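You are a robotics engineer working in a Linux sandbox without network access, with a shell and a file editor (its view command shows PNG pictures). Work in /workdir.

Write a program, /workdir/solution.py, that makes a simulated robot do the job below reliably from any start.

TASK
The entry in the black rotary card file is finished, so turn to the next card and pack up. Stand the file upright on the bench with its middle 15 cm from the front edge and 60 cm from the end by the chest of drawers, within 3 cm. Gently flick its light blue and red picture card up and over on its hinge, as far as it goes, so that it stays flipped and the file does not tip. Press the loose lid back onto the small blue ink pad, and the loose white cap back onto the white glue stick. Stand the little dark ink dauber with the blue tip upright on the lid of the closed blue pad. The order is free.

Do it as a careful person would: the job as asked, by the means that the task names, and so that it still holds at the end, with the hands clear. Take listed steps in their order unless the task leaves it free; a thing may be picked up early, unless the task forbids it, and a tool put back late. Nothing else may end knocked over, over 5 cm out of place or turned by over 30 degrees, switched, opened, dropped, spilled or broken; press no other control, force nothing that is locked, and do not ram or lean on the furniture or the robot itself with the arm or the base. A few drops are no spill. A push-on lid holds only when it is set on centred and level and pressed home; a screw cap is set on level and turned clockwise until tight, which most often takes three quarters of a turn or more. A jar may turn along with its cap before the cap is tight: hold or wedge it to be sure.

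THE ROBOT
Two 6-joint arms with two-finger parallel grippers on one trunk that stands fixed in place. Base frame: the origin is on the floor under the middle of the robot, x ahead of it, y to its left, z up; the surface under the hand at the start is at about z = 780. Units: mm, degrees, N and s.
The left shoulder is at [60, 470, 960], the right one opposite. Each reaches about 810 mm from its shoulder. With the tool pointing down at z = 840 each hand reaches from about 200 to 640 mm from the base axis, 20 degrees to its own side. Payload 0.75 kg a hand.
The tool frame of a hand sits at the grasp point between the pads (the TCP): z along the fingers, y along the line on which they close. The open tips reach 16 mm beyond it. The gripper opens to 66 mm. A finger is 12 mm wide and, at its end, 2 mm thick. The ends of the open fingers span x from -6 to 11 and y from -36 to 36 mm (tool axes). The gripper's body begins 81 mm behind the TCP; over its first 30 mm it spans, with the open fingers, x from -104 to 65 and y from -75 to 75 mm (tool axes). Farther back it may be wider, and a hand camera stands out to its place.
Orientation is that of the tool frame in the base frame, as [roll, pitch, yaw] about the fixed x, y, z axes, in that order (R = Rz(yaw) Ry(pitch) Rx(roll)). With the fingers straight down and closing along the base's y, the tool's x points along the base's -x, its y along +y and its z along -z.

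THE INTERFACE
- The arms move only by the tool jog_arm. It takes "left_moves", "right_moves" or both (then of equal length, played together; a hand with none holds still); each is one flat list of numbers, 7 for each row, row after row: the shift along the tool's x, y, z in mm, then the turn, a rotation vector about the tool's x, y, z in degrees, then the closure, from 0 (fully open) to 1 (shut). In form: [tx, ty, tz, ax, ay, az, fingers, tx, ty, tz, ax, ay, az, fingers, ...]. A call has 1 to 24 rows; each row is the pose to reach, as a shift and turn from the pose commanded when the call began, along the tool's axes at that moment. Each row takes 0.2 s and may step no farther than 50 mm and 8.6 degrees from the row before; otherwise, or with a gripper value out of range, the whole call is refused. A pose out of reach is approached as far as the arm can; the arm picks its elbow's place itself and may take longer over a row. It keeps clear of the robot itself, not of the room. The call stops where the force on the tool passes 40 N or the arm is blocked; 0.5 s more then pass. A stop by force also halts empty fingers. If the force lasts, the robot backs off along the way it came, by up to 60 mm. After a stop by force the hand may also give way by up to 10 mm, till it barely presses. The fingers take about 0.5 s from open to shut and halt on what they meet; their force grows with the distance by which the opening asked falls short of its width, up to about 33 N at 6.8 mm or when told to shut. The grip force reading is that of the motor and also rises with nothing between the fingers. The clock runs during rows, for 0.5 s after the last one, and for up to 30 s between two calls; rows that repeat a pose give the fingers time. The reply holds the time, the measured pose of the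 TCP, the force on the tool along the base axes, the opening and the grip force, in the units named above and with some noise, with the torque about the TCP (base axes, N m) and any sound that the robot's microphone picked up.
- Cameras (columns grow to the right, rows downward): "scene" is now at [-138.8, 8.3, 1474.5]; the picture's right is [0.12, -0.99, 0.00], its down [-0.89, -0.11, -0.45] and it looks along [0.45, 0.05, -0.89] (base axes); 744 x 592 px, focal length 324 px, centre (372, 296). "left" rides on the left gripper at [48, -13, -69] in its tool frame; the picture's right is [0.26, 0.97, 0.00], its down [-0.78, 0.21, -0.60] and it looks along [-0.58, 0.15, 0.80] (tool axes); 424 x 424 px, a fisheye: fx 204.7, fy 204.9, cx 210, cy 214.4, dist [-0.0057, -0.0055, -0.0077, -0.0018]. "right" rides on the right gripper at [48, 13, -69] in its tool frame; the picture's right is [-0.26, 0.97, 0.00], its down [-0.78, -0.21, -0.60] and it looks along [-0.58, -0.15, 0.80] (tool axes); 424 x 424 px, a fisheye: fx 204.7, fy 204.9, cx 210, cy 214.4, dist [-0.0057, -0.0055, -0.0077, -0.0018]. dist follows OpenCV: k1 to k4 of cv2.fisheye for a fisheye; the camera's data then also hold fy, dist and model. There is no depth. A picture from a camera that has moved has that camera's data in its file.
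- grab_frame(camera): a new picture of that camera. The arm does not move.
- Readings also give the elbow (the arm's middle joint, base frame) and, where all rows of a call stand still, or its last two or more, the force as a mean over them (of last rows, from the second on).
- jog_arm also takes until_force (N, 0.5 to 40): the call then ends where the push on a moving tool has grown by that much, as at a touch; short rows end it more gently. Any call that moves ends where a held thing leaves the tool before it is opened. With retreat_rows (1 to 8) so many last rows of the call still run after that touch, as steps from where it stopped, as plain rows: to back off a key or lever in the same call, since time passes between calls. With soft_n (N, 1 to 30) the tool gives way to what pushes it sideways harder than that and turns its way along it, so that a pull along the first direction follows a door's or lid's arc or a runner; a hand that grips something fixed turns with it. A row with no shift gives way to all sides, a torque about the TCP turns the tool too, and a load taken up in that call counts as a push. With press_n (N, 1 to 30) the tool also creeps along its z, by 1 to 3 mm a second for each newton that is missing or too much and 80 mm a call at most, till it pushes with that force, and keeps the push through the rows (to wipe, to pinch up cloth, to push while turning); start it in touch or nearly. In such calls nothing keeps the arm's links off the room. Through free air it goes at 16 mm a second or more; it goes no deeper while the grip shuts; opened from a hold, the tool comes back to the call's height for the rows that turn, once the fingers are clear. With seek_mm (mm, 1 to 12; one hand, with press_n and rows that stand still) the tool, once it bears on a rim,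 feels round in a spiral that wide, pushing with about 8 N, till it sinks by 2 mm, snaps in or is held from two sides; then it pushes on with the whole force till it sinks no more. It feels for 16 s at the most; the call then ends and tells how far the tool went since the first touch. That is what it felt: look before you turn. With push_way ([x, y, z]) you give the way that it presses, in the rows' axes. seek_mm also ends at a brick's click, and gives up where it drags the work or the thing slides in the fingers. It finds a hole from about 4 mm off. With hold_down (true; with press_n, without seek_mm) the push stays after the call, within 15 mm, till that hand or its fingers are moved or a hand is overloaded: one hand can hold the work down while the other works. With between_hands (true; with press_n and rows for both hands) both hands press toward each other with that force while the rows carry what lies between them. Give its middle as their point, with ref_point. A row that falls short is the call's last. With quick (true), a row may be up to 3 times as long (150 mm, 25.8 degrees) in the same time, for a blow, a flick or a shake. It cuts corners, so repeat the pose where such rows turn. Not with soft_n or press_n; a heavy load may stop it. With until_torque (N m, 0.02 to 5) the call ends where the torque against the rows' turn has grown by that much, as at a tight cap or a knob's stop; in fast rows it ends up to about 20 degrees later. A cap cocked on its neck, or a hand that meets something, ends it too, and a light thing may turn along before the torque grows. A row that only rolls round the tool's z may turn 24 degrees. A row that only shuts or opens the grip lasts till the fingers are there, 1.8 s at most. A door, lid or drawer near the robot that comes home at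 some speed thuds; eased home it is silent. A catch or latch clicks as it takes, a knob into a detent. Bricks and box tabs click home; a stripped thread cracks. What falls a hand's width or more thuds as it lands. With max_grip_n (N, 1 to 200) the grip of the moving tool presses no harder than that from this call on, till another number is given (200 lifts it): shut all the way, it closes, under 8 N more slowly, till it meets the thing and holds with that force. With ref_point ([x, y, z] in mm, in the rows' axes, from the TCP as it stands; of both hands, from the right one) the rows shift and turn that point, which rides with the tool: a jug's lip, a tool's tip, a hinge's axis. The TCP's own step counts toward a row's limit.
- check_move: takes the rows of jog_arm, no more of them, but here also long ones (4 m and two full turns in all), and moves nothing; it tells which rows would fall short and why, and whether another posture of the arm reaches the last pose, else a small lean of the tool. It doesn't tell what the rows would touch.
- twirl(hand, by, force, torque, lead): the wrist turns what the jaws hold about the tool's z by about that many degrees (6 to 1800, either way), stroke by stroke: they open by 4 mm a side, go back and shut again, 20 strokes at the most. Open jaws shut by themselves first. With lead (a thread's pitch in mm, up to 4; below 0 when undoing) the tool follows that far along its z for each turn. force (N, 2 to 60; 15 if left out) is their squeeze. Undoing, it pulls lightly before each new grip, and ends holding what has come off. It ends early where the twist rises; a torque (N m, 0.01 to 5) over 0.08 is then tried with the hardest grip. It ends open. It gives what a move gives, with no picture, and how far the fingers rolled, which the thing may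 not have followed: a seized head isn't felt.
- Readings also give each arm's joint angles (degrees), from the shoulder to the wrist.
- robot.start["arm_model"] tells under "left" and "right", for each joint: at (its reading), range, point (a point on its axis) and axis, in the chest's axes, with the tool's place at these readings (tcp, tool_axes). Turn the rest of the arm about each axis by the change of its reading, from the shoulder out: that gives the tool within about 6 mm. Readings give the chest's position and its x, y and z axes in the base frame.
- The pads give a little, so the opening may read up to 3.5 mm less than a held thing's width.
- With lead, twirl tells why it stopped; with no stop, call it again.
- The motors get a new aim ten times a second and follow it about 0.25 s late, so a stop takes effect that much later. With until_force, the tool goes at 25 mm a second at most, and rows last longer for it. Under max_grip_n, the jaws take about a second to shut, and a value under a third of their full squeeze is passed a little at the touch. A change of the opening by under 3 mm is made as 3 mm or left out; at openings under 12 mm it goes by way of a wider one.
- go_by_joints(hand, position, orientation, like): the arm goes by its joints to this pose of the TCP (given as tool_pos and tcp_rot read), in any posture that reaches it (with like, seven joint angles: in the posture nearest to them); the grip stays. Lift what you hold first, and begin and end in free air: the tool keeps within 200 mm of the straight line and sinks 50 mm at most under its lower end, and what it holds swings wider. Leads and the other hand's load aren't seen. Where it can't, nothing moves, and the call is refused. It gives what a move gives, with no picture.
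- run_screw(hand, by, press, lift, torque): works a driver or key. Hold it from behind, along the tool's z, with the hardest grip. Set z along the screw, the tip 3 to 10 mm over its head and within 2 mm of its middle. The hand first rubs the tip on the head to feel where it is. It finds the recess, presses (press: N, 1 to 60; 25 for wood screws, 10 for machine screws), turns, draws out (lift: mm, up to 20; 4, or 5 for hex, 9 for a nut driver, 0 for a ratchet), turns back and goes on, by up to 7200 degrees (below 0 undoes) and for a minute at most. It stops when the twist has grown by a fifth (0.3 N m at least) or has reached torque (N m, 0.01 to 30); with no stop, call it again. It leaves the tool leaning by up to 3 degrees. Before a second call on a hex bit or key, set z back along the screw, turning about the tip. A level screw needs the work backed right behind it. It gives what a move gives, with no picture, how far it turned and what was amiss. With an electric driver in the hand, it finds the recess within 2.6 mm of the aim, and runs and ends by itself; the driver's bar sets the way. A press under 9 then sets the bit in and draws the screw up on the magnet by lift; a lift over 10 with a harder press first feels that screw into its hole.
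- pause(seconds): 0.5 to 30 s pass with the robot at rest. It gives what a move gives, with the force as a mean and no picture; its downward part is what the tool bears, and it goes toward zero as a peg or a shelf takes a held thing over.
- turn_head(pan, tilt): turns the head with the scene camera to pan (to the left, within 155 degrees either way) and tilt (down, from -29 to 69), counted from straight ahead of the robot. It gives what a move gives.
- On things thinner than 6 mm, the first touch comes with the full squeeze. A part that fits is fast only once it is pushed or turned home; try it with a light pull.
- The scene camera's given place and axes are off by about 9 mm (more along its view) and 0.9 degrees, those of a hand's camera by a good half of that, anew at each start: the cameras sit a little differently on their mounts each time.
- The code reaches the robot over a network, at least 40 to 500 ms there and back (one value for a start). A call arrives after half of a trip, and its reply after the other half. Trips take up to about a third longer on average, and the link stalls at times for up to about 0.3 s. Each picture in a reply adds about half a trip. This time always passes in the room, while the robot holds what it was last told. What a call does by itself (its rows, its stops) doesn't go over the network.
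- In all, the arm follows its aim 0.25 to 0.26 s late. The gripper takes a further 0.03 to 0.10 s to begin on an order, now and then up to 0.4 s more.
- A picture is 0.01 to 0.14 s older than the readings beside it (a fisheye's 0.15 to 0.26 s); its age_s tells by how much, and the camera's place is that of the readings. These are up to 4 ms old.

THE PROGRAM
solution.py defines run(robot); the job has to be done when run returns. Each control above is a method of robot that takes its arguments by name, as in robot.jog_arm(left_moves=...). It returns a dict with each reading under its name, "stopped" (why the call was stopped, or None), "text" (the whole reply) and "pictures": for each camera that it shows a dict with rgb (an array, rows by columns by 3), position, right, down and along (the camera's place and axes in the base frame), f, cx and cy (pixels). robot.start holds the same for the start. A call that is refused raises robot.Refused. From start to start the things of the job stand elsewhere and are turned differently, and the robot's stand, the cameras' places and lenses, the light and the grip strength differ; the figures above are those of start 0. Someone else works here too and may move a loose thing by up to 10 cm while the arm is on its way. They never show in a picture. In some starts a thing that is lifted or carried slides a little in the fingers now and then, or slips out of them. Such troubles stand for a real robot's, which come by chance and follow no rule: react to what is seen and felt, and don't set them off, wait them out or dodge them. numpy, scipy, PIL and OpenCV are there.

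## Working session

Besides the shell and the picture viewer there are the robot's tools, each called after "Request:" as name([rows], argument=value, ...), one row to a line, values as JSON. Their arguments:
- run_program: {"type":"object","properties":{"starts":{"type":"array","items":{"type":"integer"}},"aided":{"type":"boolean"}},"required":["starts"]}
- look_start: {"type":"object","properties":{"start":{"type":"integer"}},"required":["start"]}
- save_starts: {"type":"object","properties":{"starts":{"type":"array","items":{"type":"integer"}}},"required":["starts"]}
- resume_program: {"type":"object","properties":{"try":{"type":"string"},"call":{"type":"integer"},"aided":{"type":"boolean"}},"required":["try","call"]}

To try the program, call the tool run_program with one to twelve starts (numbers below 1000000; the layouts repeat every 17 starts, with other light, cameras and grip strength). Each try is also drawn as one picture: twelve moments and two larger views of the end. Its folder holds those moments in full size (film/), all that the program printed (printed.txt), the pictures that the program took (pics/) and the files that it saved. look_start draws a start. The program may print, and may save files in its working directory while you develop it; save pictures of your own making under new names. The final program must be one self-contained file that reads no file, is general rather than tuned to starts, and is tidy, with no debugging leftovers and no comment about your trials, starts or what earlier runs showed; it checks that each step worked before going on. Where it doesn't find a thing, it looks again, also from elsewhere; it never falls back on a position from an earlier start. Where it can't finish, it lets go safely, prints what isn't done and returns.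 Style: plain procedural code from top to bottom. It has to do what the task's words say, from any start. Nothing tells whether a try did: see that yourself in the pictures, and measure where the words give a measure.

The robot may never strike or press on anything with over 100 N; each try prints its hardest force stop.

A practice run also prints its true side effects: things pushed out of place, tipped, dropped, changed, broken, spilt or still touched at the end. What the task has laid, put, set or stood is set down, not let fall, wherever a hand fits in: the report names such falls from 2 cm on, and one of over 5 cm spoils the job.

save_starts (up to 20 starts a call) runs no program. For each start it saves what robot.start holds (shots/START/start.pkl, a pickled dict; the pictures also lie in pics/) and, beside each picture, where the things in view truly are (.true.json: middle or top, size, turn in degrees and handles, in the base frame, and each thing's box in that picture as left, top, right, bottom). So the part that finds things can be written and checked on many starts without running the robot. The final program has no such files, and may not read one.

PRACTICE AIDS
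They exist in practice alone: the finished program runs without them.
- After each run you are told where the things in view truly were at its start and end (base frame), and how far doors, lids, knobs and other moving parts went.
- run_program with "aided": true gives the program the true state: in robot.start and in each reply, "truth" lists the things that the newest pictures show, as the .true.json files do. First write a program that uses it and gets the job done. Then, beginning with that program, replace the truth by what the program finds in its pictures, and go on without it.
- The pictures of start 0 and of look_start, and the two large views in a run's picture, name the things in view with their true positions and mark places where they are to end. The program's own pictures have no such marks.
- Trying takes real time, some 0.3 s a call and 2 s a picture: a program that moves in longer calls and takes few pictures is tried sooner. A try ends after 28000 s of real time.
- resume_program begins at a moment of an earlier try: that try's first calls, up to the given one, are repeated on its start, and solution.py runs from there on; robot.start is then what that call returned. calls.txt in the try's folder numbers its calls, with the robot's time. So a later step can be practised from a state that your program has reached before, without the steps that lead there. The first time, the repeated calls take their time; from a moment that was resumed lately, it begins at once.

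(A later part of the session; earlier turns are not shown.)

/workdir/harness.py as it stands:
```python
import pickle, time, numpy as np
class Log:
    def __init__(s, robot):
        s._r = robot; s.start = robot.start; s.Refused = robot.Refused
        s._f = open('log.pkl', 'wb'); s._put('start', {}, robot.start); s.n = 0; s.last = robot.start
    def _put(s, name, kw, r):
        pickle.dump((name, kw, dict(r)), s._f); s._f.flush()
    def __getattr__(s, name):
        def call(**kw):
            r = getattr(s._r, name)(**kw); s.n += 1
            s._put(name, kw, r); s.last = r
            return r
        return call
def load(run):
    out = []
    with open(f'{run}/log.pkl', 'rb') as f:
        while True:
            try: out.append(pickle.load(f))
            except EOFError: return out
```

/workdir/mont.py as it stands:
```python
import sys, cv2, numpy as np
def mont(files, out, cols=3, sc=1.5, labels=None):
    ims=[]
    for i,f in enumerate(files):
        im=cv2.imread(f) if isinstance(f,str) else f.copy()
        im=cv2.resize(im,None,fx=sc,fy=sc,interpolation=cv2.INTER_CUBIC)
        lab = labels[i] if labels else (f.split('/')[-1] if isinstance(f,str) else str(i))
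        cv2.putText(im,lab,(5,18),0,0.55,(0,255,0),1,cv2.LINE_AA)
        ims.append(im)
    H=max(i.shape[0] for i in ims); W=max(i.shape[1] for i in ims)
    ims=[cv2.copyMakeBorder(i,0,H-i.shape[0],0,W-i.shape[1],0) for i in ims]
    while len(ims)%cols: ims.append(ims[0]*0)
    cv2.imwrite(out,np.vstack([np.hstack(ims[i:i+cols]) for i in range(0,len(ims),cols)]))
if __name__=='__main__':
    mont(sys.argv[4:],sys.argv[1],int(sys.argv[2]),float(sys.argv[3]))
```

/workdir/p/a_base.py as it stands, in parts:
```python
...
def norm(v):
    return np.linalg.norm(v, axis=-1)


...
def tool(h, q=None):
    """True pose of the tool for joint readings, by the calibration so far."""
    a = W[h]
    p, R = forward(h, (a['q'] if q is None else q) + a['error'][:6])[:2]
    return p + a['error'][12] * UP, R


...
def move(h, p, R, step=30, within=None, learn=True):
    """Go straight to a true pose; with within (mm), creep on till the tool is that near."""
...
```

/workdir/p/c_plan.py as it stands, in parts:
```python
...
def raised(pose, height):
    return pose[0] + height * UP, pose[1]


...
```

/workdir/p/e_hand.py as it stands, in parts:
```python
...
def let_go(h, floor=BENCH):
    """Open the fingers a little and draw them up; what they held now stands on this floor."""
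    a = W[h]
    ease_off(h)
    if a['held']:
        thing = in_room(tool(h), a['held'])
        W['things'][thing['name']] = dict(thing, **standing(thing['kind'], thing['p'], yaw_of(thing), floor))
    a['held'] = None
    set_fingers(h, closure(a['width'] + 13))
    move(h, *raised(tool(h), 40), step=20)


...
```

Request:
resume_program(try="023_start5004", call=115, aided=true)

```text
start 5004: the program ran to its end; ended at 309 s after 1 calls; force stops 0; side effects: glue stick/cap is still touched; picture: runs/025_start5004/film.png
truly, at the start (base frame, mm): rotary card file middle [458.0, -100.0, 817.0], turned 0.0 degrees; bench front strip top [360.0, 280.0, 780.0], turned -90.0 degrees; front art card middle [458.0, -118.0, 846.0], turned to 0.0 degrees (shut 0.0, open -138.0); blue ink pad middle [473.0, 116.0, 786.0], turned 95.0 degrees; glue stick middle [499.0, -312.0, 833.0], turned 123.0 degrees; blue ink dauber middle [364.0, 306.0, 793.0], turned -86.0 degrees; blue ink pad lid middle [400.0, 220.0, 785.0], turned -90.0 degrees; glue stick cap middle [380.0, -170.0, 797.0], turned -90.0 degrees; back art card middle [458.0, -64.0, 851.0], turned to -0.0 degrees (shut 0.0, open 138.0); card file knob middle [458.0, -89.0, 824.0], turned to -0.0 degrees (shut 0.0, open 360.0); wet wipes pack middle [667.0, -161.0, 788.0], turned -84.0 degrees; bottom tape strip middle [688.0, 263.0, 783.0], turned -90.0 degrees
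truly, at the end (base frame, mm): rotary card file middle [382.0, 54.0, 817.0], turned -77.0 degrees; bench front strip top [360.0, 280.0, 780.0], turned -90.0 degrees; front art card middle [417.0, 63.0, 851.0], turned to -138.0 degrees (shut 0.0, open -138.0); blue ink pad middle [473.0, 116.0, 786.0], turned 95.0 degrees; glue stick middle [499.0, -312.0, 833.0], turned 124.0 degrees; blue ink dauber middle [364.0, 306.0, 793.0], turned -86.0 degrees; blue ink pad lid middle [400.0, 220.0, 785.0], turned -90.0 degrees; glue stick cap middle [499.0, -312.0, 886.0], turned -144.0 degrees; manila tag middle [675.0, -365.0, 780.0], turned -94.0 degrees; wet wipes pack middle [667.0, -161.0, 788.0], turned -84.0 degrees; kraft card middle [670.0, -485.0, 780.0], turned -87.0 degrees; blank postcard middle [800.0, -375.0, 780.0], turned -2.0 degrees; stained wipe middle [787.0, -178.0, 780.0], its own corners [[750.0, -118.0, 780.0], [747.0, -221.0, 780.0], [807.0, -227.0, 780.0], [823.0, -134.0, 780.0]], 100% lying open; blank postcard middle [795.0, -485.0, 780.0], turned 3.0 degrees; white paper sheet middle [759.0, -70.0, 781.0], its own corners [[691.0, 26.0, 782.0], [711.0, -157.0, 780.0], [829.0, -174.0, 780.0], [805.0, 25.0, 782.0]], 100% lying open; acrylic stamp block middle [835.0, -173.0, 786.0], turned -85.0 degrees
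truly, parts that move: front art card turns from 0 (shut) to -138 (open) degrees: 0 at the start, -138 to 0 on the way, -138 at the end; back art card turns from 0 (shut) to 138 (open) degrees: -0 at the start, -0 to -0 on the way, -0 at the end; card file knob turns from 0 (shut) to 360 (open) degrees: -0 at the start, -5.2 to 0.9 on the way, -5.2 at the end; water mister pump slides from 0 (shut) to 6 (open) mm: -0 at the start, -0 to -0 on the way, -0 at the end
{'stopped': None, 'clock': 307.8, 'right_tool_pos': [501.6, -311.2, 903.4], 'right_tcp_rot': [176.9, 0.7, -171.7], 'right_force': [-7.5, -0.6, 14.0], 'right_moment': [-0.08, -0.1, 0.01], 'right_width': 28.6, 'right_grip_force': 32.9, 'right_joint angles': [18.5, 25.5, 0.0, 84.4, 3.2, 68.9, 9.0], 'right_elbow': [233.0, -411.9, 1205.1], "right joints allow a turn about the tool's z of": [160.0, -180.0], 'heard': 'snap'}
[('glue stick', [499.0, -312.0, 833.0], 0), ('glue stick cap', [499.0, -312.0, 886.0], 0)]
```

Request:
resume_program(try="023_start5004", call=118, aided=true)

```text
start 5004: the program ran to its end; ended at 314 s after 1 calls; force stops 0; side effects: glue stick/cap is still touched; picture: runs/026_start5004/film.png
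truly, at the start (base frame, mm): rotary card file middle [458.0, -100.0, 817.0], turned 0.0 degrees; bench front strip top [360.0, 280.0, 780.0], turned -90.0 degrees; front art card middle [458.0, -118.0, 846.0], turned to 0.0 degrees (shut 0.0, open -138.0); blue ink pad middle [473.0, 116.0, 786.0], turned 95.0 degrees; glue stick middle [499.0, -312.0, 833.0], turned 123.0 degrees; blue ink dauber middle [364.0, 306.0, 793.0], turned -86.0 degrees; blue ink pad lid middle [400.0, 220.0, 785.0], turned -90.0 degrees; glue stick cap middle [380.0, -170.0, 797.0], turned -90.0 degrees; back art card middle [458.0, -64.0, 851.0], turned to -0.0 degrees (shut 0.0, open 138.0); card file knob middle [458.0, -89.0, 824.0], turned to -0.0 degrees (shut 0.0, open 360.0); wet wipes pack middle [667.0, -161.0, 788.0], turned -84.0 degrees; bottom tape strip middle [688.0, 263.0, 783.0], turned -90.0 degrees
truly, at the end (base frame, mm): rotary card file middle [382.0, 54.0, 817.0], turned -77.0 degrees; bench front strip top [360.0, 280.0, 780.0], turned -90.0 degrees; front art card middle [417.0, 63.0, 851.0], turned to -138.0 degrees (shut 0.0, open -138.0); blue ink pad middle [473.0, 116.0, 786.0], turned 95.0 degrees; glue stick middle [501.0, -318.0, 833.0], turned 125.0 degrees; blue ink dauber middle [364.0, 306.0, 793.0], turned -86.0 degrees; blue ink pad lid middle [400.0, 220.0, 785.0], turned -90.0 degrees; glue stick cap middle [501.0, -318.0, 886.0], turned -143.0 degrees; manila tag middle [675.0, -365.0, 780.0], turned -94.0 degrees; wet wipes pack middle [667.0, -161.0, 788.0], turned -84.0 degrees; kraft card middle [670.0, -485.0, 780.0], turned -87.0 degrees; blank postcard middle [800.0, -375.0, 780.0], turned -2.0 degrees; stained wipe middle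 [787.0, -178.0, 780.0], its own corners [[750.0, -118.0, 780.0], [747.0, -221.0, 780.0], [807.0, -227.0, 780.0], [823.0, -134.0, 780.0]], 100% lying open; blank postcard middle [795.0, -485.0, 780.0], turned 3.0 degrees; white paper sheet middle [759.0, -70.0, 781.0], its own corners [[691.0, 26.0, 782.0], [711.0, -157.0, 780.0], [829.0, -174.0, 780.0], [805.0, 25.0, 782.0]], 100% lying open; acrylic stamp block middle [835.0, -173.0, 786.0], turned -85.0 degrees
truly, parts that move: front art card turns from 0 (shut) to -138 (open) degrees: 0 at the start, -138 to 0 on the way, -138 at the end; back art card turns from 0 (shut) to 138 (open) degrees: -0 at the start, -0 to -0 on the way, -0 at the end; card file knob turns from 0 (shut) to 360 (open) degrees: -0 at the start, -0 to -0 on the way, -0 at the end
{'stopped': None, 'clock': 313.1, 'right_tool_pos': [501.5, -311.0, 904.2], 'right_tcp_rot': [176.8, 0.7, -171.7], 'right_force': [-1.9, 0.2, -2.6], 'right_mean force': [-0.91, -0.31, -2.52], 'right_moment': [0.15, -0.3, -0.04], 'right_width': 41.6, 'right_grip_force': 0.1, 'right_joint angles': [18.5, 25.4, 0.0, 84.4, 3.2, 69.0, 9.0], 'right_elbow': [233.1, -412.0, 1204.8], "right joints allow a turn about the tool's z of": [160.0, -180.0]}
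[('glue stick', [501.0, -318.0, 833.0], 0), ('glue stick cap', [501.0, -318.0, 886.0], 0)]
```

```bash
cd /workdir; ls runs/026_start5004/pics runs/025_start5004/pics | grep png | tr '\n' ' '; python - <<'EOF'
import glob,cv2,numpy as np
from mont import mont
f=[sorted(glob.glob(f'runs/{r}_start5004/pics/*right.png'))[-1] for r in('025','026')]+['runs/023_start5004/pics/149_right.png']
mont([cv2.imread(x)[70:290,80:340] for x in f],'v/chk.png',3,1.7,['snap','opened','after'])
from harness import load
for run in sorted(glob.glob('runs/01[0124]_start*')+glob.glob('runs/024*')):
    try: L=load(run)
    except Exception: continue
    P=[np.array(t['centre'],float) for n,k,x in L for t in x.get('truth',[]) if t['name']=='glue stick']
    if P and np.linalg.norm(P[-1]-P[0])>3.5: print(run,P[0],P[-1],[tuple((b-a)[:2]) for a,b in zip(P,P[1:]) if np.linalg.norm(b-a)>2.5])
EOF
```

```text
144_right.png 148_right.png runs/010_start29 [ 583. -163.  833.] [ 589. -160.  833.] [(np.float64(3.0), np.float64(1.0)), (np.float64(3.0), np.float64(2.0))]
runs/011_start58 [ 441. -133.  833.] [ 445. -132.  833.] [(np.float64(-3.0), np.float64(-1.0)), (np.float64(3.0), np.float64(0.0))]
runs/011_start60 [441. -19. 833.] [444. -12. 833.] [(np.float64(3.0), np.float64(4.0))]
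runs/011_start61 [ 512. -350.  833.] [ 507. -351.  833.] [(np.float64(-3.0), np.float64(-1.0))]
runs/014_start135 [ 604. -299.  833.] [ 608. -310.  833.] [(np.float64(2.0), np.float64(-8.0)), (np.float64(1.0), np.float64(-3.0))]
```

View /workdir/v/chk.png

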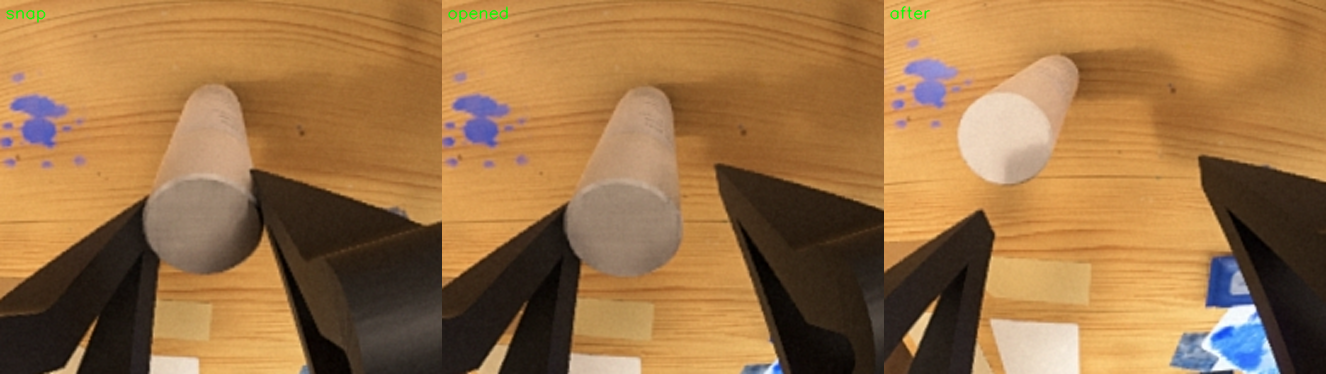

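```bash
cd /workdir; cat > solution.py <<'EOF'
import numpy as np
def run(robot):
    def show(tag,s):
        r=robot.grab_frame(camera='right')
        print(tag,r['right_tool_pos'],r['right_width'],s.get('heard',''),[(t['centre'],t.get('tilt')) for t in r['truth'] if 'glue' in t['name']])
    g=1-41.6/66
    show('pause',robot.pause(seconds=3))
    for k in range(8):
        show('up',robot.jog_arm(right_moves=[0,0,-2,0,0,0,g,0,0,-4,0,0,0,g]))
    show('open',robot.jog_arm(right_moves=[0,0,0,0,0,0,0]*2))
EOF
```

```text
(no output)
```

Request:
resume_program(try="023_start5004", call=118, aided=true)

```text
start 5004: the program crashed; ended at 318 s after 2 calls; force stops 0; side effects: glue stick/cap is still touched; picture: runs/027_start5004/film.png
truly, at the start (base frame, mm): rotary card file middle [458.0, -100.0, 817.0], turned 0.0 degrees; bench front strip top [360.0, 280.0, 780.0], turned -90.0 degrees; front art card middle [458.0, -118.0, 846.0], turned to 0.0 degrees (shut 0.0, open -138.0); blue ink pad middle [473.0, 116.0, 786.0], turned 95.0 degrees; glue stick middle [499.0, -312.0, 833.0], turned 123.0 degrees; blue ink dauber middle [364.0, 306.0, 793.0], turned -86.0 degrees; blue ink pad lid middle [400.0, 220.0, 785.0], turned -90.0 degrees; glue stick cap middle [380.0, -170.0, 797.0], turned -90.0 degrees; back art card middle [458.0, -64.0, 851.0], turned to -0.0 degrees (shut 0.0, open 138.0); card file knob middle [458.0, -89.0, 824.0], turned to -0.0 degrees (shut 0.0, open 360.0); wet wipes pack middle [667.0, -161.0, 788.0], turned -84.0 degrees; bottom tape strip middle [688.0, 263.0, 783.0], turned -90.0 degrees
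truly, at the end (base frame, mm): rotary card file middle [382.0, 54.0, 817.0], turned -77.0 degrees; bench front strip top [360.0, 280.0, 780.0], turned -90.0 degrees; front art card middle [417.0, 63.0, 851.0], turned to -138.0 degrees (shut 0.0, open -138.0); blue ink pad middle [473.0, 116.0, 786.0], turned 95.0 degrees; glue stick middle [501.0, -318.0, 833.0], turned 125.0 degrees; blue ink dauber middle [364.0, 306.0, 793.0], turned -86.0 degrees; blue ink pad lid middle [400.0, 220.0, 785.0], turned -90.0 degrees; glue stick cap middle [501.0, -318.0, 886.0], turned -143.0 degrees; manila tag middle [675.0, -365.0, 780.0], turned -94.0 degrees; wet wipes pack middle [667.0, -161.0, 788.0], turned -84.0 degrees; kraft card middle [670.0, -485.0, 780.0], turned -87.0 degrees; blank postcard middle [800.0, -375.0, 780.0], turned -2.0 degrees; stained wipe middle [787.0, -178.0, 780.0], its own corners [[750.0, -118.0, 780.0], [747.0, -221.0, 780.0], [807.0, -227.0, 780.0], [823.0, -134.0, 780.0]], 100% lying open; blank postcard middle [795.0, -485.0, 780.0], turned 3.0 degrees; white paper sheet middle [759.0, -70.0, 781.0], its own corners [[691.0, 26.0, 782.0], [711.0, -157.0, 780.0], [829.0, -174.0, 780.0], [805.0, 25.0, 782.0]], 100% lying open; acrylic stamp block middle [835.0, -173.0, 786.0], turned -85.0 degrees
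truly, parts that move: front art card turns from 0 (shut) to -138 (open) degrees: 0 at the start, -138 to 0 on the way, -138 at the end; back art card turns from 0 (shut) to 138 (open) degrees: -0 at the start, -0 to -0 on the way, -0 at the end; card file knob turns from 0 (shut) to 360 (open) degrees: -0 at the start, -0 to -0 on the way, -0 at the end
Traceback (most recent call last):
  File "solution.py", line 7, in run
    show('pause',robot.pause(seconds=3))
    ~~~~^^^^^^^^^^^^^^^^^^^^^^^^^^^^^^^^
  File "solution.py", line 5, in show
    print(tag,r['right_tool_pos'],r['right_width'],s.get('heard',''),[(t['centre'],t.get('tilt')) for t in r['truth'] if 'glue' in t['name']])
              ~^^^^^^^^^^^^^^^^^^
KeyError: 'right_tool_pos'
```

```bash
cd /workdir; sed -i "s/print(tag,r\['right_tool_pos'\],r\['right_width'\]/print(tag,s['right_tool_pos'],s['right_width']/" solution.py; cat solution.py | sed -n 5p
```

```text
        print(tag,s['right_tool_pos'],s['right_width'],s.get('heard',''),[(t['centre'],t.get('tilt')) for t in r['truth'] if 'glue' in t['name']])
```

Request:
resume_program(try="023_start5004", call=118, aided=true)

```text
start 5004: the program ran to its end; ended at 335 s after 20 calls; force stops 0; side effects: none; picture: runs/028_start5004/film.png
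truly, at the start (base frame, mm): rotary card file middle [458.0, -100.0, 817.0], turned 0.0 degrees; bench front strip top [360.0, 280.0, 780.0], turned -90.0 degrees; front art card middle [458.0, -118.0, 846.0], turned to 0.0 degrees (shut 0.0, open -138.0); blue ink pad middle [473.0, 116.0, 786.0], turned 95.0 degrees; glue stick middle [499.0, -312.0, 833.0], turned 123.0 degrees; blue ink dauber middle [364.0, 306.0, 793.0], turned -86.0 degrees; blue ink pad lid middle [400.0, 220.0, 785.0], turned -90.0 degrees; glue stick cap middle [380.0, -170.0, 797.0], turned -90.0 degrees; back art card middle [458.0, -64.0, 851.0], turned to -0.0 degrees (shut 0.0, open 138.0); card file knob middle [458.0, -89.0, 824.0], turned to -0.0 degrees (shut 0.0, open 360.0); wet wipes pack middle [667.0, -161.0, 788.0], turned -84.0 degrees; bottom tape strip middle [688.0, 263.0, 783.0], turned -90.0 degrees
truly, at the end (base frame, mm): rotary card file middle [382.0, 54.0, 817.0], turned -77.0 degrees; bench front strip top [360.0, 280.0, 780.0], turned -90.0 degrees; front art card middle [417.0, 63.0, 851.0], turned to -138.0 degrees (shut 0.0, open -138.0); blue ink pad middle [473.0, 116.0, 786.0], turned 95.0 degrees; glue stick middle [501.0, -326.0, 833.0], turned 125.0 degrees; blue ink dauber middle [364.0, 306.0, 793.0], turned -86.0 degrees; blue ink pad lid middle [400.0, 220.0, 785.0], turned -90.0 degrees; glue stick cap middle [501.0, -326.0, 886.0], turned -142.0 degrees; manila tag middle [675.0, -365.0, 780.0], turned -94.0 degrees; wet wipes pack middle [667.0, -161.0, 788.0], turned -84.0 degrees; kraft card middle [670.0, -485.0, 780.0], turned -87.0 degrees; blank postcard middle [800.0, -375.0, 780.0], turned -2.0 degrees; stained wipe middle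 [787.0, -178.0, 780.0], its own corners [[750.0, -118.0, 780.0], [747.0, -221.0, 780.0], [807.0, -227.0, 780.0], [823.0, -134.0, 780.0]], 100% lying open; blank postcard middle [795.0, -485.0, 780.0], turned 3.0 degrees; white paper sheet middle [759.0, -70.0, 781.0], its own corners [[691.0, 26.0, 782.0], [711.0, -157.0, 780.0], [829.0, -174.0, 780.0], [805.0, 25.0, 782.0]], 100% lying open; acrylic stamp block middle [835.0, -173.0, 786.0], turned -85.0 degrees
truly, parts that move: front art card turns from 0 (shut) to -138 (open) degrees: 0 at the start, -138 to 0 on the way, -138 at the end; back art card turns from 0 (shut) to 138 (open) degrees: -0 at the start, -0 to -0 on the way, -0 at the end; card file knob turns from 0 (shut) to 360 (open) degrees: -0 at the start, -0 to -0 on the way, -0 at the end
pause [501.6, -311.0, 904.6] 41.6  [([501.0, -318.0, 833.0], 0), ([501.0, -318.0, 886.0], 0)]
up [500.4, -311.7, 905.0] 41.6  [([501.0, -318.0, 833.0], 0), ([501.0, -318.0, 886.0], 0)]
up [500.4, -311.6, 907.4] 41.6  [([501.0, -318.0, 833.0], 0), ([501.0, -318.0, 886.0], 0)]
up [499.4, -311.7, 909.0] 41.6  [([500.0, -321.0, 834.0], 3), ([500.0, -319.0, 887.0], 3)]
up [499.5, -311.9, 911.0] 41.6  [([500.0, -322.0, 834.0], 4), ([500.0, -319.0, 887.0], 4)]
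up [499.4, -311.9, 913.1] 41.6  [([500.0, -322.0, 834.0], 4), ([500.0, -319.0, 887.0], 4)]
up [499.2, -312.2, 917.1] 41.6  [([500.0, -323.0, 834.0], 4), ([500.0, -319.0, 887.0], 4)]
up [499.2, -312.1, 921.1] 41.6  [([500.0, -323.0, 834.0], 3), ([500.0, -319.0, 887.0], 4)]
up [499.6, -312.3, 925.5] 41.6  [([501.0, -326.0, 833.0], 0), ([501.0, -326.0, 886.0], 0)]
open [500.4, -312.3, 928.4] 65.6  [([501.0, -326.0, 833.0], 0), ([501.0, -326.0, 886.0], 0)]
```

```bash
cd /workdir; cp old/solution_022.py solution.py; python - <<'EOF'
import glob,numpy as np
from harness import load
out=[]
for run in sorted(glob.glob('runs/01[124]_start*')+glob.glob('runs/024*')):
    try: L=load(run)
    except Exception: continue
    P=[np.array(t['centre'],float) for n,k,x in L for t in x.get('truth',[]) if t['name']=='glue stick']
    for i,(n,k,x) in enumerate(L):
        if 'snap' in x.get('heard',''):
            h='right' if 'right_moves' in k else 'left'
            if x[h+'_tool_pos'][2]>860:
                j=max(j for j in range(i) if 'max_grip_n' in L[j][1])
                out.append('%s %.1f>%.1f g%.0f F%.0f d%.0f'%(run[5:].replace('start',''),L[j][2][h+'_width'],x[h+'_width'],x[h+'_grip_force'],x[h+'_force'][2],np.linalg.norm(P[-1]-P[0])))
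print(' | '.join(out))
EOF
```

```text
011_50 29.5>29.0 g32 F10 d1 | 011_51 30.7>30.7 g33 F14 d1 | 011_52 29.9>29.7 g32 F9 d1 | 011_53 30.8>30.8 g33 F11 d1 | 011_54 30.8>30.8 g33 F19 d1 | 011_55 29.2>29.2 g32 F15 d0 | 011_56 30.7>30.7 g33 F13 d0 | 011_57 30.5>30.5 g33 F11 d0 | 011_58 29.6>28.5 g29 F13 d4 | 011_59 30.9>28.9 g21 F13 d0 | 011_60 30.0>28.8 g29 F26 d8 | 011_61 30.8>30.8 g33 F19 d5 | 012_62 30.8>30.4 g31 F17 d1 | 012_63 29.9>29.3 g21 F9 d1 | 012_64 30.7>30.7 g33 F18 d1 | 012_65 29.3>28.8 g31 F18 d0 | 012_66 31.0>31.0 g22 F12 d0 | 012_67 30.8>30.8 g33 F14 d0 | 012_69 30.8>30.7 g33 F14 d0 | 012_70 30.7>29.4 g33 F14 d1 | 012_74 30.7>30.7 g33 F13 d0 | 012_75 29.6>29.6 g33 F16 d1 | 012_77 30.8>30.8 g32 F16 d1 | 012_84 30.8>30.8 g28 F9 d1 | 014_102 30.7>30.7 g28 F8 d0 | 014_103 30.9>30.9 g23 F20 d1 | 014_104 30.8>30.8 g24 F10 d0 | 014_105 30.8>30.8 g28 F10 d1 | 014_106 29.5>28.6 g29 F12 d1 | 014_107 29.8>29.4 g32 F14 d1 | 014_111 30.7>30.7 g33 F10 d2 | 014_114 29.5>28.8 g31 F15 d1 | 014_118 29.2>28.6 g33 F13 d3 | 014_120 30.9>28.9 g20 F12 d1 | 014_128 30.7>30.7 g29 F18 d0 | 014_135 29.4>29.1 g29 F7 d12 | 024_2001 29.8>29.8 g27 F13 d1 | 024_3002 30.8>30.8 g33 F4 d0 | 024_5004 30.8>28.5 g33 F9 d0
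```

```bash
cd /workdir; cat > solution.py <<'EOF'
import numpy as np
def run(robot):
    def show(tag,s):
        r=robot.grab_frame(camera='right')
        print(tag,s['right_tool_pos'],s['right_width'],s.get('heard',''),[(t['centre'],t.get('tilt')) for t in r['truth'] if 'glue' in t['name']])
    g=1-41.6/66
    t=np.arange(1,21)/20; e=t*t*(6-8*t+3*t*t)
    show('up',robot.jog_arm(right_moves=[v for x in e for v in (0,0,-32*x,0,0,0,g)]))
    show('pause',robot.pause(seconds=1))
EOF
```

```text
(no output)
```

Request:
resume_program(try="023_start5004", call=118, aided=true)

```text
start 5004: the program ran to its end; ended at 321 s after 4 calls; force stops 0; side effects: none; picture: runs/029_start5004/film.png
truly, at the start (base frame, mm): rotary card file middle [458.0, -100.0, 817.0], turned 0.0 degrees; bench front strip top [360.0, 280.0, 780.0], turned -90.0 degrees; front art card middle [458.0, -118.0, 846.0], turned to 0.0 degrees (shut 0.0, open -138.0); blue ink pad middle [473.0, 116.0, 786.0], turned 95.0 degrees; glue stick middle [499.0, -312.0, 833.0], turned 123.0 degrees; blue ink dauber middle [364.0, 306.0, 793.0], turned -86.0 degrees; blue ink pad lid middle [400.0, 220.0, 785.0], turned -90.0 degrees; glue stick cap middle [380.0, -170.0, 797.0], turned -90.0 degrees; back art card middle [458.0, -64.0, 851.0], turned to -0.0 degrees (shut 0.0, open 138.0); card file knob middle [458.0, -89.0, 824.0], turned to -0.0 degrees (shut 0.0, open 360.0); wet wipes pack middle [667.0, -161.0, 788.0], turned -84.0 degrees; bottom tape strip middle [688.0, 263.0, 783.0], turned -90.0 degrees
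truly, at the end (base frame, mm): rotary card file middle [382.0, 54.0, 817.0], turned -77.0 degrees; bench front strip top [360.0, 280.0, 780.0], turned -90.0 degrees; front art card middle [417.0, 63.0, 851.0], turned to -138.0 degrees (shut 0.0, open -138.0); blue ink pad middle [473.0, 116.0, 786.0], turned 95.0 degrees; glue stick middle [501.0, -326.0, 833.0], turned 125.0 degrees; blue ink dauber middle [364.0, 306.0, 793.0], turned -86.0 degrees; blue ink pad lid middle [400.0, 220.0, 785.0], turned -90.0 degrees; glue stick cap middle [501.0, -326.0, 886.0], turned -142.0 degrees; manila tag middle [675.0, -365.0, 780.0], turned -94.0 degrees; wet wipes pack middle [667.0, -161.0, 788.0], turned -84.0 degrees; kraft card middle [670.0, -485.0, 780.0], turned -87.0 degrees; blank postcard middle [800.0, -375.0, 780.0], turned -2.0 degrees; stained wipe middle [787.0, -178.0, 780.0], its own corners [[750.0, -118.0, 780.0], [747.0, -221.0, 780.0], [807.0, -227.0, 780.0], [823.0, -134.0, 780.0]], 100% lying open; blank postcard middle [795.0, -485.0, 780.0], turned 3.0 degrees; white paper sheet middle [759.0, -70.0, 781.0], its own corners [[691.0, 26.0, 782.0], [711.0, -157.0, 780.0], [829.0, -174.0, 780.0], [805.0, 25.0, 782.0]], 100% lying open; acrylic stamp block middle [835.0, -173.0, 786.0], turned -85.0 degrees
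truly, parts that move: front art card turns from 0 (shut) to -138 (open) degrees: 0 at the start, -138 to 0 on the way, -138 at the end; back art card turns from 0 (shut) to 138 (open) degrees: -0 at the start, -0 to -0 on the way, -0 at the end; card file knob turns from 0 (shut) to 360 (open) degrees: -0 at the start, -0 to -0 on the way, -0 at the end
up [499.1, -312.1, 925.7] 41.6  [([501.0, -326.0, 833.0], 0), ([501.0, -326.0, 886.0], 0)]
pause [499.5, -312.1, 926.7] 41.6  [([501.0, -326.0, 833.0], 0), ([501.0, -326.0, 886.0], 0)]
```

```bash
cd /workdir; python - <<'EOF'
s=open('p/e_hand.py').read()
a='''    """Open the fingers a little and draw them up; what they held now stands on this floor."""'''
assert a in s
s=s.replace(a,'''    """Open the fingers a little and draw them up, slowly in case one clings; what they held now stands on this floor."""''')
a="    move(h, *raised(tool(h), 40), step=20)\n"; assert a in s
s=s.replace(a,"    move(h, *raised(tool(h), 24), step=2.5)\n    move(h, *raised(tool(h), 16), step=20)\n")
open('p/e_hand.py','w').write(s)
import cv2
from mont import mont
A='runs/023_start3002/pics/'
n=['180','185','187','191','193','200','208','210','217','219','223','232']
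mont([cv2.imread(A+x+'_left.png')[50:290,100:340] for x in n],'v/chk.png',6,0.88,n)
EOF
```

```text
(no output)
```

View /workdir/v/chk.png

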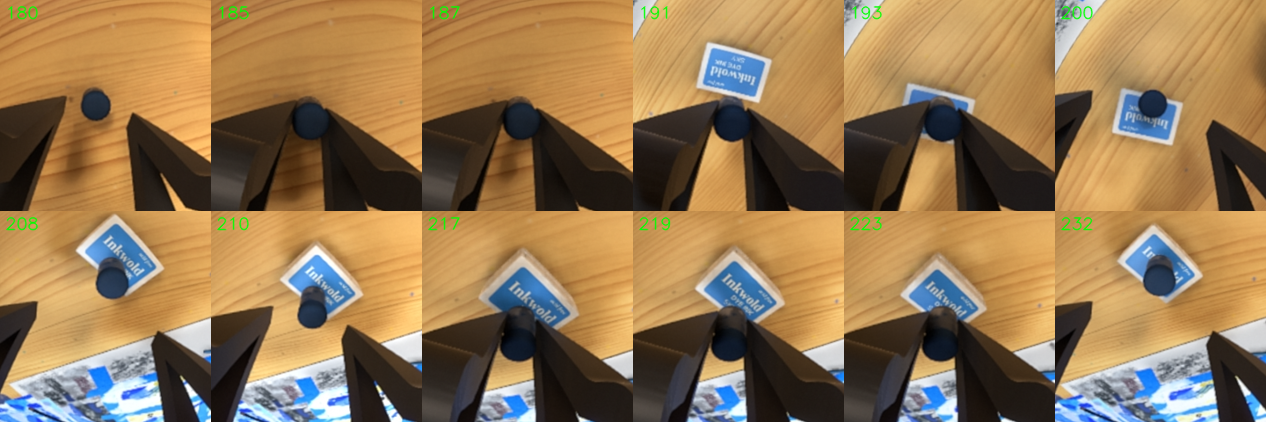

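```bash
cd /workdir; cat dv.py | head -40; grep -n "plan_stack" runs/024_start3002/dbg.txt | cut -c1-200; python - <<'EOF'
import cv2
from mont import mont
A='runs/023_start3002/pics/'
n=['185','187','191','193']
mont([(255*(cv2.imread(A+x+'_left.png')[135:225,175:265]/255.)**0.55).astype('uint8') for x in n],'v/chk.png',4,3.4,n)
EOF
```

```text
import glob,pickle,time,sys
for f in sorted(glob.glob('/workdir/p/*.py')): exec(open(f).read())
from harness import load
from mont import mont
np.set_printoptions(precision=2, suppress=True, linewidth=200,floatmode='fixed',sign=' ')
class Rb: pass
NAMES={'file':'rotary card file','pad':'blue ink pad','lid':'blue ink pad lid','dauber':'blue ink dauber','stick':'glue stick','cap':'glue stick cap'}
def replay(run,cal=True):
    L=load(run); r=Rb(); r.start=L[0][2]; set_up(r); V={'left':[],'right':[],'scene':[]}; T={}
    for i,(n,k,x) in enumerate(L):
        if 'clock' in x: take_readings(x)
        for t in x.get('truth',[]): T[t['name']]=t
        if i:
          for h,c in x.get('pictures',{}).items(): v=as_view(h,c); v['i']=i; v['T']=dict(T); V[h].append(v)
    if 'bench front strip' in T:
        ox,oy=np.array(T['bench front strip']['top'][:2])-[360,280]; W['free']=[250+ox,630+ox,-530+oy,560+oy]; W['o']=ox,oy
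    if cal:
        C=pickle.load(open(run+'/cal.pkl','rb'))
        for h in SIDE:
            W[h]['error']=C[h][1]; W[h]['tips']=C[h][2]
            for v,s in zip(V[h],C[h][3]): v['slip']=s
    return V,T
def ortho(v,c,z,half,step=0.5,yaw=0,img=None):
    g=grid([-half,half,-half,half],step,0)@rz(yaw).T+np.r_[c[:2],z]
    return sample(v['rgb'] if img is None else img,project(v,g))[::-1,::-1]
def crop(v,c,half,n=300):
    p,R=camera(v); d=(c-p)/norm(c-p); r=np.cross(d,UP); r/=norm(r); u=np.cross(r,d)
    a=np.linspace(-half,half,n); g=c+a[None,:,None]*r-a[:,None,None]*u
    U=project(v,g).astype(np.float32); return cv2.remap(v['rgb'],U,None,cv2.INTER_CUBIC)[...,::-1]
def overlay(v,th,half=35,n=300,zc=0):
    c=th['p']+UP*zc; im=np.ascontiguousarray(crop(v,c,half,n)); p,R=camera(v); d=(c-p)/norm(c-p); r=np.cross(d,UP); r/=norm(r); u=np.cross(r,d)
    for k,(f,corners,hg) in enumerate(SHAPES[th['kind']]):
        P=placed(th,contour(corners,project(v,placed(th,corners,hg)))[0],hg); P=p+(P-p)*(norm(c-p)/((P-p)@d))[:,None]-c
        for a,b in zip((P@r/half+1)*(n-1)/2,(1-P@u/half)*(n-1)/2): cv2.circle(im,(int(round(a)),int(round(b))),1,((0,255,0),(0,0,255),(0,255,255),(255,0,255))[k%4],-1)
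    return im
def truth_thing(n,v,h):
    t=v['T'][NAMES[n]]; c=np.array(t['centre'],float)
    if n=='file': c+=10.5*heading(t['yaw']+90)
    return standing(n,c,t['yaw'])
def good_views(th,vs,maxd=230):
9: 85 225.0 plan_stack (<cap [ 372.1 -171.4  780. ] r[-0.  -0.   1.7] L0.0 s0.98>) -> (0.00 right 45 0) 
17:116 285.2 plan_stack (<lid [395.7 218.2 780.2] r[ 0.   0.  89.6] L0.0 s0.93>) -> (0.95 left 270 -12) 
26:148 343.6 plan_stack (<dauber [360.4 291.1 779.6] r[-0.   0.  -0.3] L0.0 s1.00>) -> (0.43 left 330 -12) 
```

View /workdir/v/chk.png

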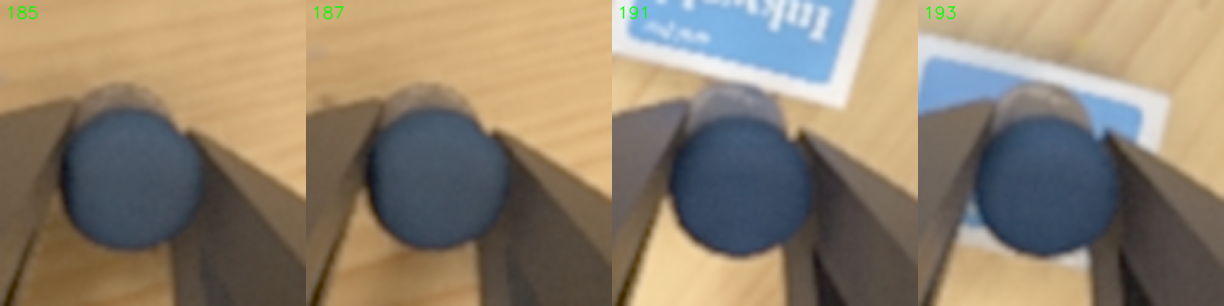

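```bash
cd /workdir; python - <<'EOF'
import glob
c=[l.split()[0] for l in open('runs/023_start3002/calls.txt') if 'grab' in l]
p=[f.split('/')[-1][:3] for f in sorted(glob.glob('runs/023_start3002/pics/*.png'))][3:]
print(list(zip(c,p))[-12:])
EOF
sed -n 160,176p runs/023_start3002/calls.txt | tr '\n' ';'
cat > solution.py <<'EOF'
def run(robot):
    s=robot.start; print({k:s[k] for k in ('left_tool_pos','left_tcp_rot','left_force','left_width')})
    r=robot.grab_frame(camera='left')
    print([(t['name'],t['centre'],t.get('tilt')) for t in r['truth'] if 'blue ink' in t['name']])
EOF
```

```text
[('157', '187'), ('160', '191'), ('162', '193'), ('169', '200'), ('176', '208'), ('178', '210'), ('184', '217'), ('186', '219'), ('188', '221'), ('190', '223'), ('198', '232'), ('200', '234')]
160 373.2 s grab_frame;161 376.1 s jog_arm;162 376.4 s grab_frame;163 378.5 s jog_arm;164 380.4 s jog_arm;165 382.0 s jog_arm;166 383.8 s jog_arm;167 386.0 s jog_arm;168 387.6 s jog_arm;169 387.8 s grab_frame;170 389.9 s jog_arm;171 391.4 s jog_arm;172 393.6 s jog_arm;173 396.0 s jog_arm;174 401.6 s jog_arm;175 405.7 s jog_arm;176 405.9 s grab_frame;
```

Request:
resume_program(try="023_start3002", call=165, aided=true)

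```text
start 3002: the program ran to its end; ended at 383 s after 1 calls; force stops 0; side effects: blue dauber is still touched; picture: runs/030_start3002/film.png
truly, at the start (base frame, mm): rotary card file middle [473.0, 23.0, 817.0], turned -30.0 degrees; bench front strip top [360.0, 280.0, 780.0], turned -90.0 degrees; front art card middle [464.0, 8.0, 846.0], turned to 0.0 degrees (shut 0.0, open -138.0); blue ink pad middle [531.0, 189.0, 786.0], turned 23.0 degrees; glue stick middle [512.0, -350.0, 833.0], turned 177.0 degrees; blue ink dauber middle [364.0, 293.0, 793.0], turned 79.0 degrees; blue ink pad lid middle [400.0, 220.0, 785.0], turned -90.0 degrees; back art card middle [491.0, 55.0, 851.0], turned to -0.0 degrees (shut 0.0, open 138.0); card file knob middle [479.0, 33.0, 824.0], turned to -0.0 degrees (shut 0.0, open 360.0); glue stick cap middle [380.0, -170.0, 797.0], turned -90.0 degrees; bottom tape strip middle [688.0, 263.0, 783.0], turned -90.0 degrees
truly, at the end (base frame, mm): rotary card file middle [381.0, 49.0, 817.0], turned -74.0 degrees; bench front strip top [360.0, 280.0, 780.0], turned -90.0 degrees; front art card middle [415.0, 59.0, 853.0], turned to -138.0 degrees (shut 0.0, open -138.0); blue ink pad middle [534.0, 188.0, 786.0], turned 23.0 degrees; glue stick middle [511.0, -350.0, 833.0], turned 178.0 degrees; blue ink dauber middle [534.0, 186.0, 814.0], turned -116.0 degrees; blue ink pad lid middle [534.0, 188.0, 794.0], turned 23.0 degrees; bottom tape strip middle [688.0, 263.0, 783.0], turned -90.0 degrees; back art card middle [416.0, 60.0, 850.0], turned to -0.0 degrees (shut 0.0, open 138.0); card file knob middle [391.0, 52.0, 824.0], turned to -1.9 degrees (shut 0.0, open 360.0); round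 paintbrush middle [682.0, 342.0, 787.0], turned 75.0 degrees; centre tape strip middle [776.0, 262.0, 782.0], turned -90.0 degrees; painted card sheet middle [771.0, 256.0, 782.0], turned -90.0 degrees; right tape strip middle [790.0, 116.0, 782.0], turned -90.0 degrees; craft mat middle [782.0, 269.0, 781.0], turned -90.0 degrees; middle tape strip middle [799.0, 266.0, 782.0], turned -90.0 degrees
truly, parts that move: front art card turns from 0 (shut) to -138 (open) degrees: 0 at the start, -138 to 0 on the way, -138 at the end; back art card turns from 0 (shut) to 138 (open) degrees: -0 at the start, -0 to -0 on the way, -0 at the end; card file knob turns from 0 (shut) to 360 (open) degrees: -0 at the start, -1.9 to 0.1 on the way, -1.9 at the end; water mister pump slides from 0 (shut) to 6 (open) mm: -0 at the start, -0 to -0 on the way, -0 at the end
{'left_tool_pos': [533.6, 194.7, 825.2], 'left_tcp_rot': [179.1, -25.4, -64.9], 'left_force': [-2.0, 0.3, -4.5], 'left_width': 14.9}
[('blue ink pad', [534.0, 188.0, 786.0], 0), ('blue ink dauber', [534.0, 186.0, 814.0], 16), ('blue ink pad lid', [534.0, 188.0, 794.0], 0)]
```

Request:
resume_program(try="023_start3002", call=163, aided=true)

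```text
start 3002: the program ran to its end; ended at 379 s after 1 calls; force stops 0; side effects: blue dauber is still touched; picture: runs/031_start3002/film.png
truly, at the start (base frame, mm): rotary card file middle [473.0, 23.0, 817.0], turned -30.0 degrees; bench front strip top [360.0, 280.0, 780.0], turned -90.0 degrees; front art card middle [464.0, 8.0, 846.0], turned to 0.0 degrees (shut 0.0, open -138.0); blue ink pad middle [531.0, 189.0, 786.0], turned 23.0 degrees; glue stick middle [512.0, -350.0, 833.0], turned 177.0 degrees; blue ink dauber middle [364.0, 293.0, 793.0], turned 79.0 degrees; blue ink pad lid middle [400.0, 220.0, 785.0], turned -90.0 degrees; back art card middle [491.0, 55.0, 851.0], turned to -0.0 degrees (shut 0.0, open 138.0); card file knob middle [479.0, 33.0, 824.0], turned to -0.0 degrees (shut 0.0, open 360.0); glue stick cap middle [380.0, -170.0, 797.0], turned -90.0 degrees; bottom tape strip middle [688.0, 263.0, 783.0], turned -90.0 degrees
truly, at the end (base frame, mm): rotary card file middle [381.0, 49.0, 817.0], turned -74.0 degrees; bench front strip top [360.0, 280.0, 780.0], turned -90.0 degrees; front art card middle [415.0, 59.0, 853.0], turned to -138.0 degrees (shut 0.0, open -138.0); blue ink pad middle [534.0, 188.0, 786.0], turned 23.0 degrees; glue stick middle [511.0, -350.0, 833.0], turned 178.0 degrees; blue ink dauber middle [536.0, 187.0, 818.0], turned -115.0 degrees; blue ink pad lid middle [534.0, 188.0, 794.0], turned 23.0 degrees; bottom tape strip middle [688.0, 263.0, 783.0], turned -90.0 degrees; back art card middle [416.0, 60.0, 850.0], turned to -0.0 degrees (shut 0.0, open 138.0); card file knob middle [391.0, 52.0, 824.0], turned to -1.9 degrees (shut 0.0, open 360.0); round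 paintbrush middle [682.0, 342.0, 787.0], turned 75.0 degrees; centre tape strip middle [776.0, 262.0, 782.0], turned -90.0 degrees; painted card sheet middle [771.0, 256.0, 782.0], turned -90.0 degrees; right tape strip middle [790.0, 116.0, 782.0], turned -90.0 degrees; craft mat middle [782.0, 269.0, 781.0], turned -90.0 degrees; middle tape strip middle [799.0, 266.0, 782.0], turned -90.0 degrees
truly, parts that move: front art card turns from 0 (shut) to -138 (open) degrees: 0 at the start, -138 to 0 on the way, -138 at the end; back art card turns from 0 (shut) to 138 (open) degrees: -0 at the start, -0 to -0 on the way, -0 at the end; card file knob turns from 0 (shut) to 360 (open) degrees: -0 at the start, -1.9 to 0.1 on the way, -1.9 at the end; water mister pump slides from 0 (shut) to 6 (open) mm: -0 at the start, -0 to -0 on the way, -0 at the end
{'left_tool_pos': [534.9, 195.5, 829.4], 'left_tcp_rot': [179.3, -25.6, -64.7], 'left_force': [11.1, -4.9, -0.8], 'left_width': 14.9}
[('blue ink pad', [534.0, 188.0, 786.0], 0), ('blue ink dauber', [536.0, 187.0, 818.0], 16), ('blue ink pad lid', [534.0, 188.0, 794.0], 0)]
```

```bash
cd /workdir; python - <<'EOF'
import cv2,glob
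from mont import mont
A='runs/023_start3002/pics/'
f=[A+'187_left.png',A+'193_left.png',sorted(glob.glob('runs/031_start3002/pics/*left.png'))[-1],A+'219_left.png']
mont([(255*(cv2.imread(x)[135:225,175:265]/255.)**0.55).astype('uint8') for x in f],'v/chk.png',4,3.4,['lifted','193','call 163','2nd grip'])
EOF
```

```text
(no output)
```

View /workdir/v/chk.png

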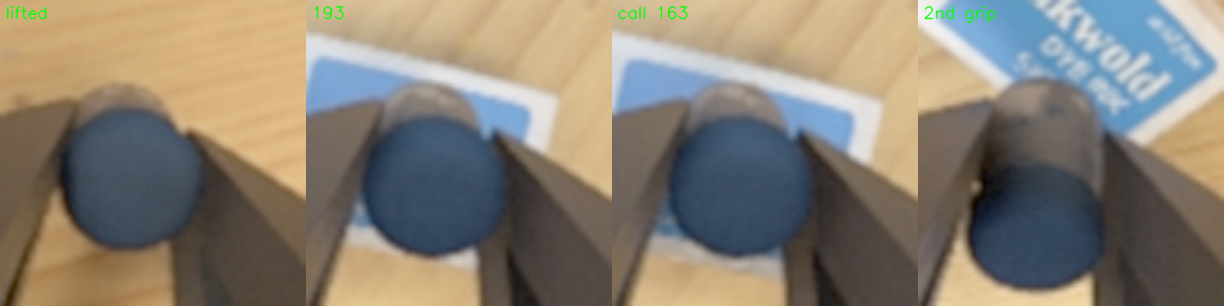

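```bash
cd /workdir; python - <<'EOF'
import json,numpy as np
for n in '180 185 187 191 193 200 217 219 223'.split():
    j=json.load(open(f'runs/023_start3002/pics/{n}_left.json')); print(n,np.degrees(np.arccos(-j['along'][2])).round(1),end='; ')
EOF
cat t47.py | head -30; grep -n "def replay2" -A22 dv.py
```

```text
180 25.4; 185 25.1; 187 25.3; 191 24.6; 193 14.1; 200 13.7; 217 48.9; 219 48.5; 223 49.1; from dv import *
np.set_printoptions(precision=1)
HZ={'cap':17,'lid':5,'dauber':13}; BASE={'cap':'stick','lid':'pad','dauber':'lid'}
def episodes(run):
    """for each take of a small thing: look views of it, grasp view, base look view, hover view"""
    vs=[v for v in replay2(run) if v['st'] and v['hand']!='scene']; out=[]
    for k,v in enumerate(vs):
        h=v['hand']; held=v['st'][3][h]['held']
        if held and held['name']!='file' and not vs[k-1]['st'][3][h]['held']:
            n=k
            while n<len(vs) and vs[n]['st'][3][h]['held']: n+=1
            if n-k>=4: out.append(dict(run=run,h=h,name=held['name'],look=vs[k-2],above=vs[k-1],grip=v,lift=vs[k+1],base=vs[k+2],hover=vs[k+3]))
    return out
if __name__=='__main__':
    E=[]
    for run in sorted(glob.glob('runs/01[01]_*')):
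        for e in episodes(run):
            for k in ('look','above','grip','lift','base','hover'):
                for f in ('shares','level','clear','wood'): e[k].pop(f,None)
            e['arms']={h:{k:W[h][k] for k in W[h] if k not in ('view','matches')} for h in SIDE}
            E.append(e)
    pickle.dump(E,open('eps.pkl','wb'))
    print(len(E)); print({k:v for k,v in E[0]['hover']['T'][NAMES['cap']].items()},E[0]['hover']['T'][NAMES['stick']])
64:def replay2(run):
65-    V,T=replay(run,False); S={s[0]:s for s in states(run)}; restore(S[max(S)])
66-    vs=sorted(V['left']+V['right']+V['scene'],key=lambda v:v['i'])
67-    for v in vs: v['st']=S.get(v['i'])
68-    return vs
69-def feats(v):
70-    read_colours(v); sh=v['shares']; pal=np.array([[60,130,190],[255,255,255],[255,100,0],[0,0,255],[0,0,0],[0,0,0],[160,0,120]],float)
71-    return np.clip(sh@pal,0,255).astype(np.uint8)//(1+(v['clear']<0.5))[...,None].astype(np.uint8)
```

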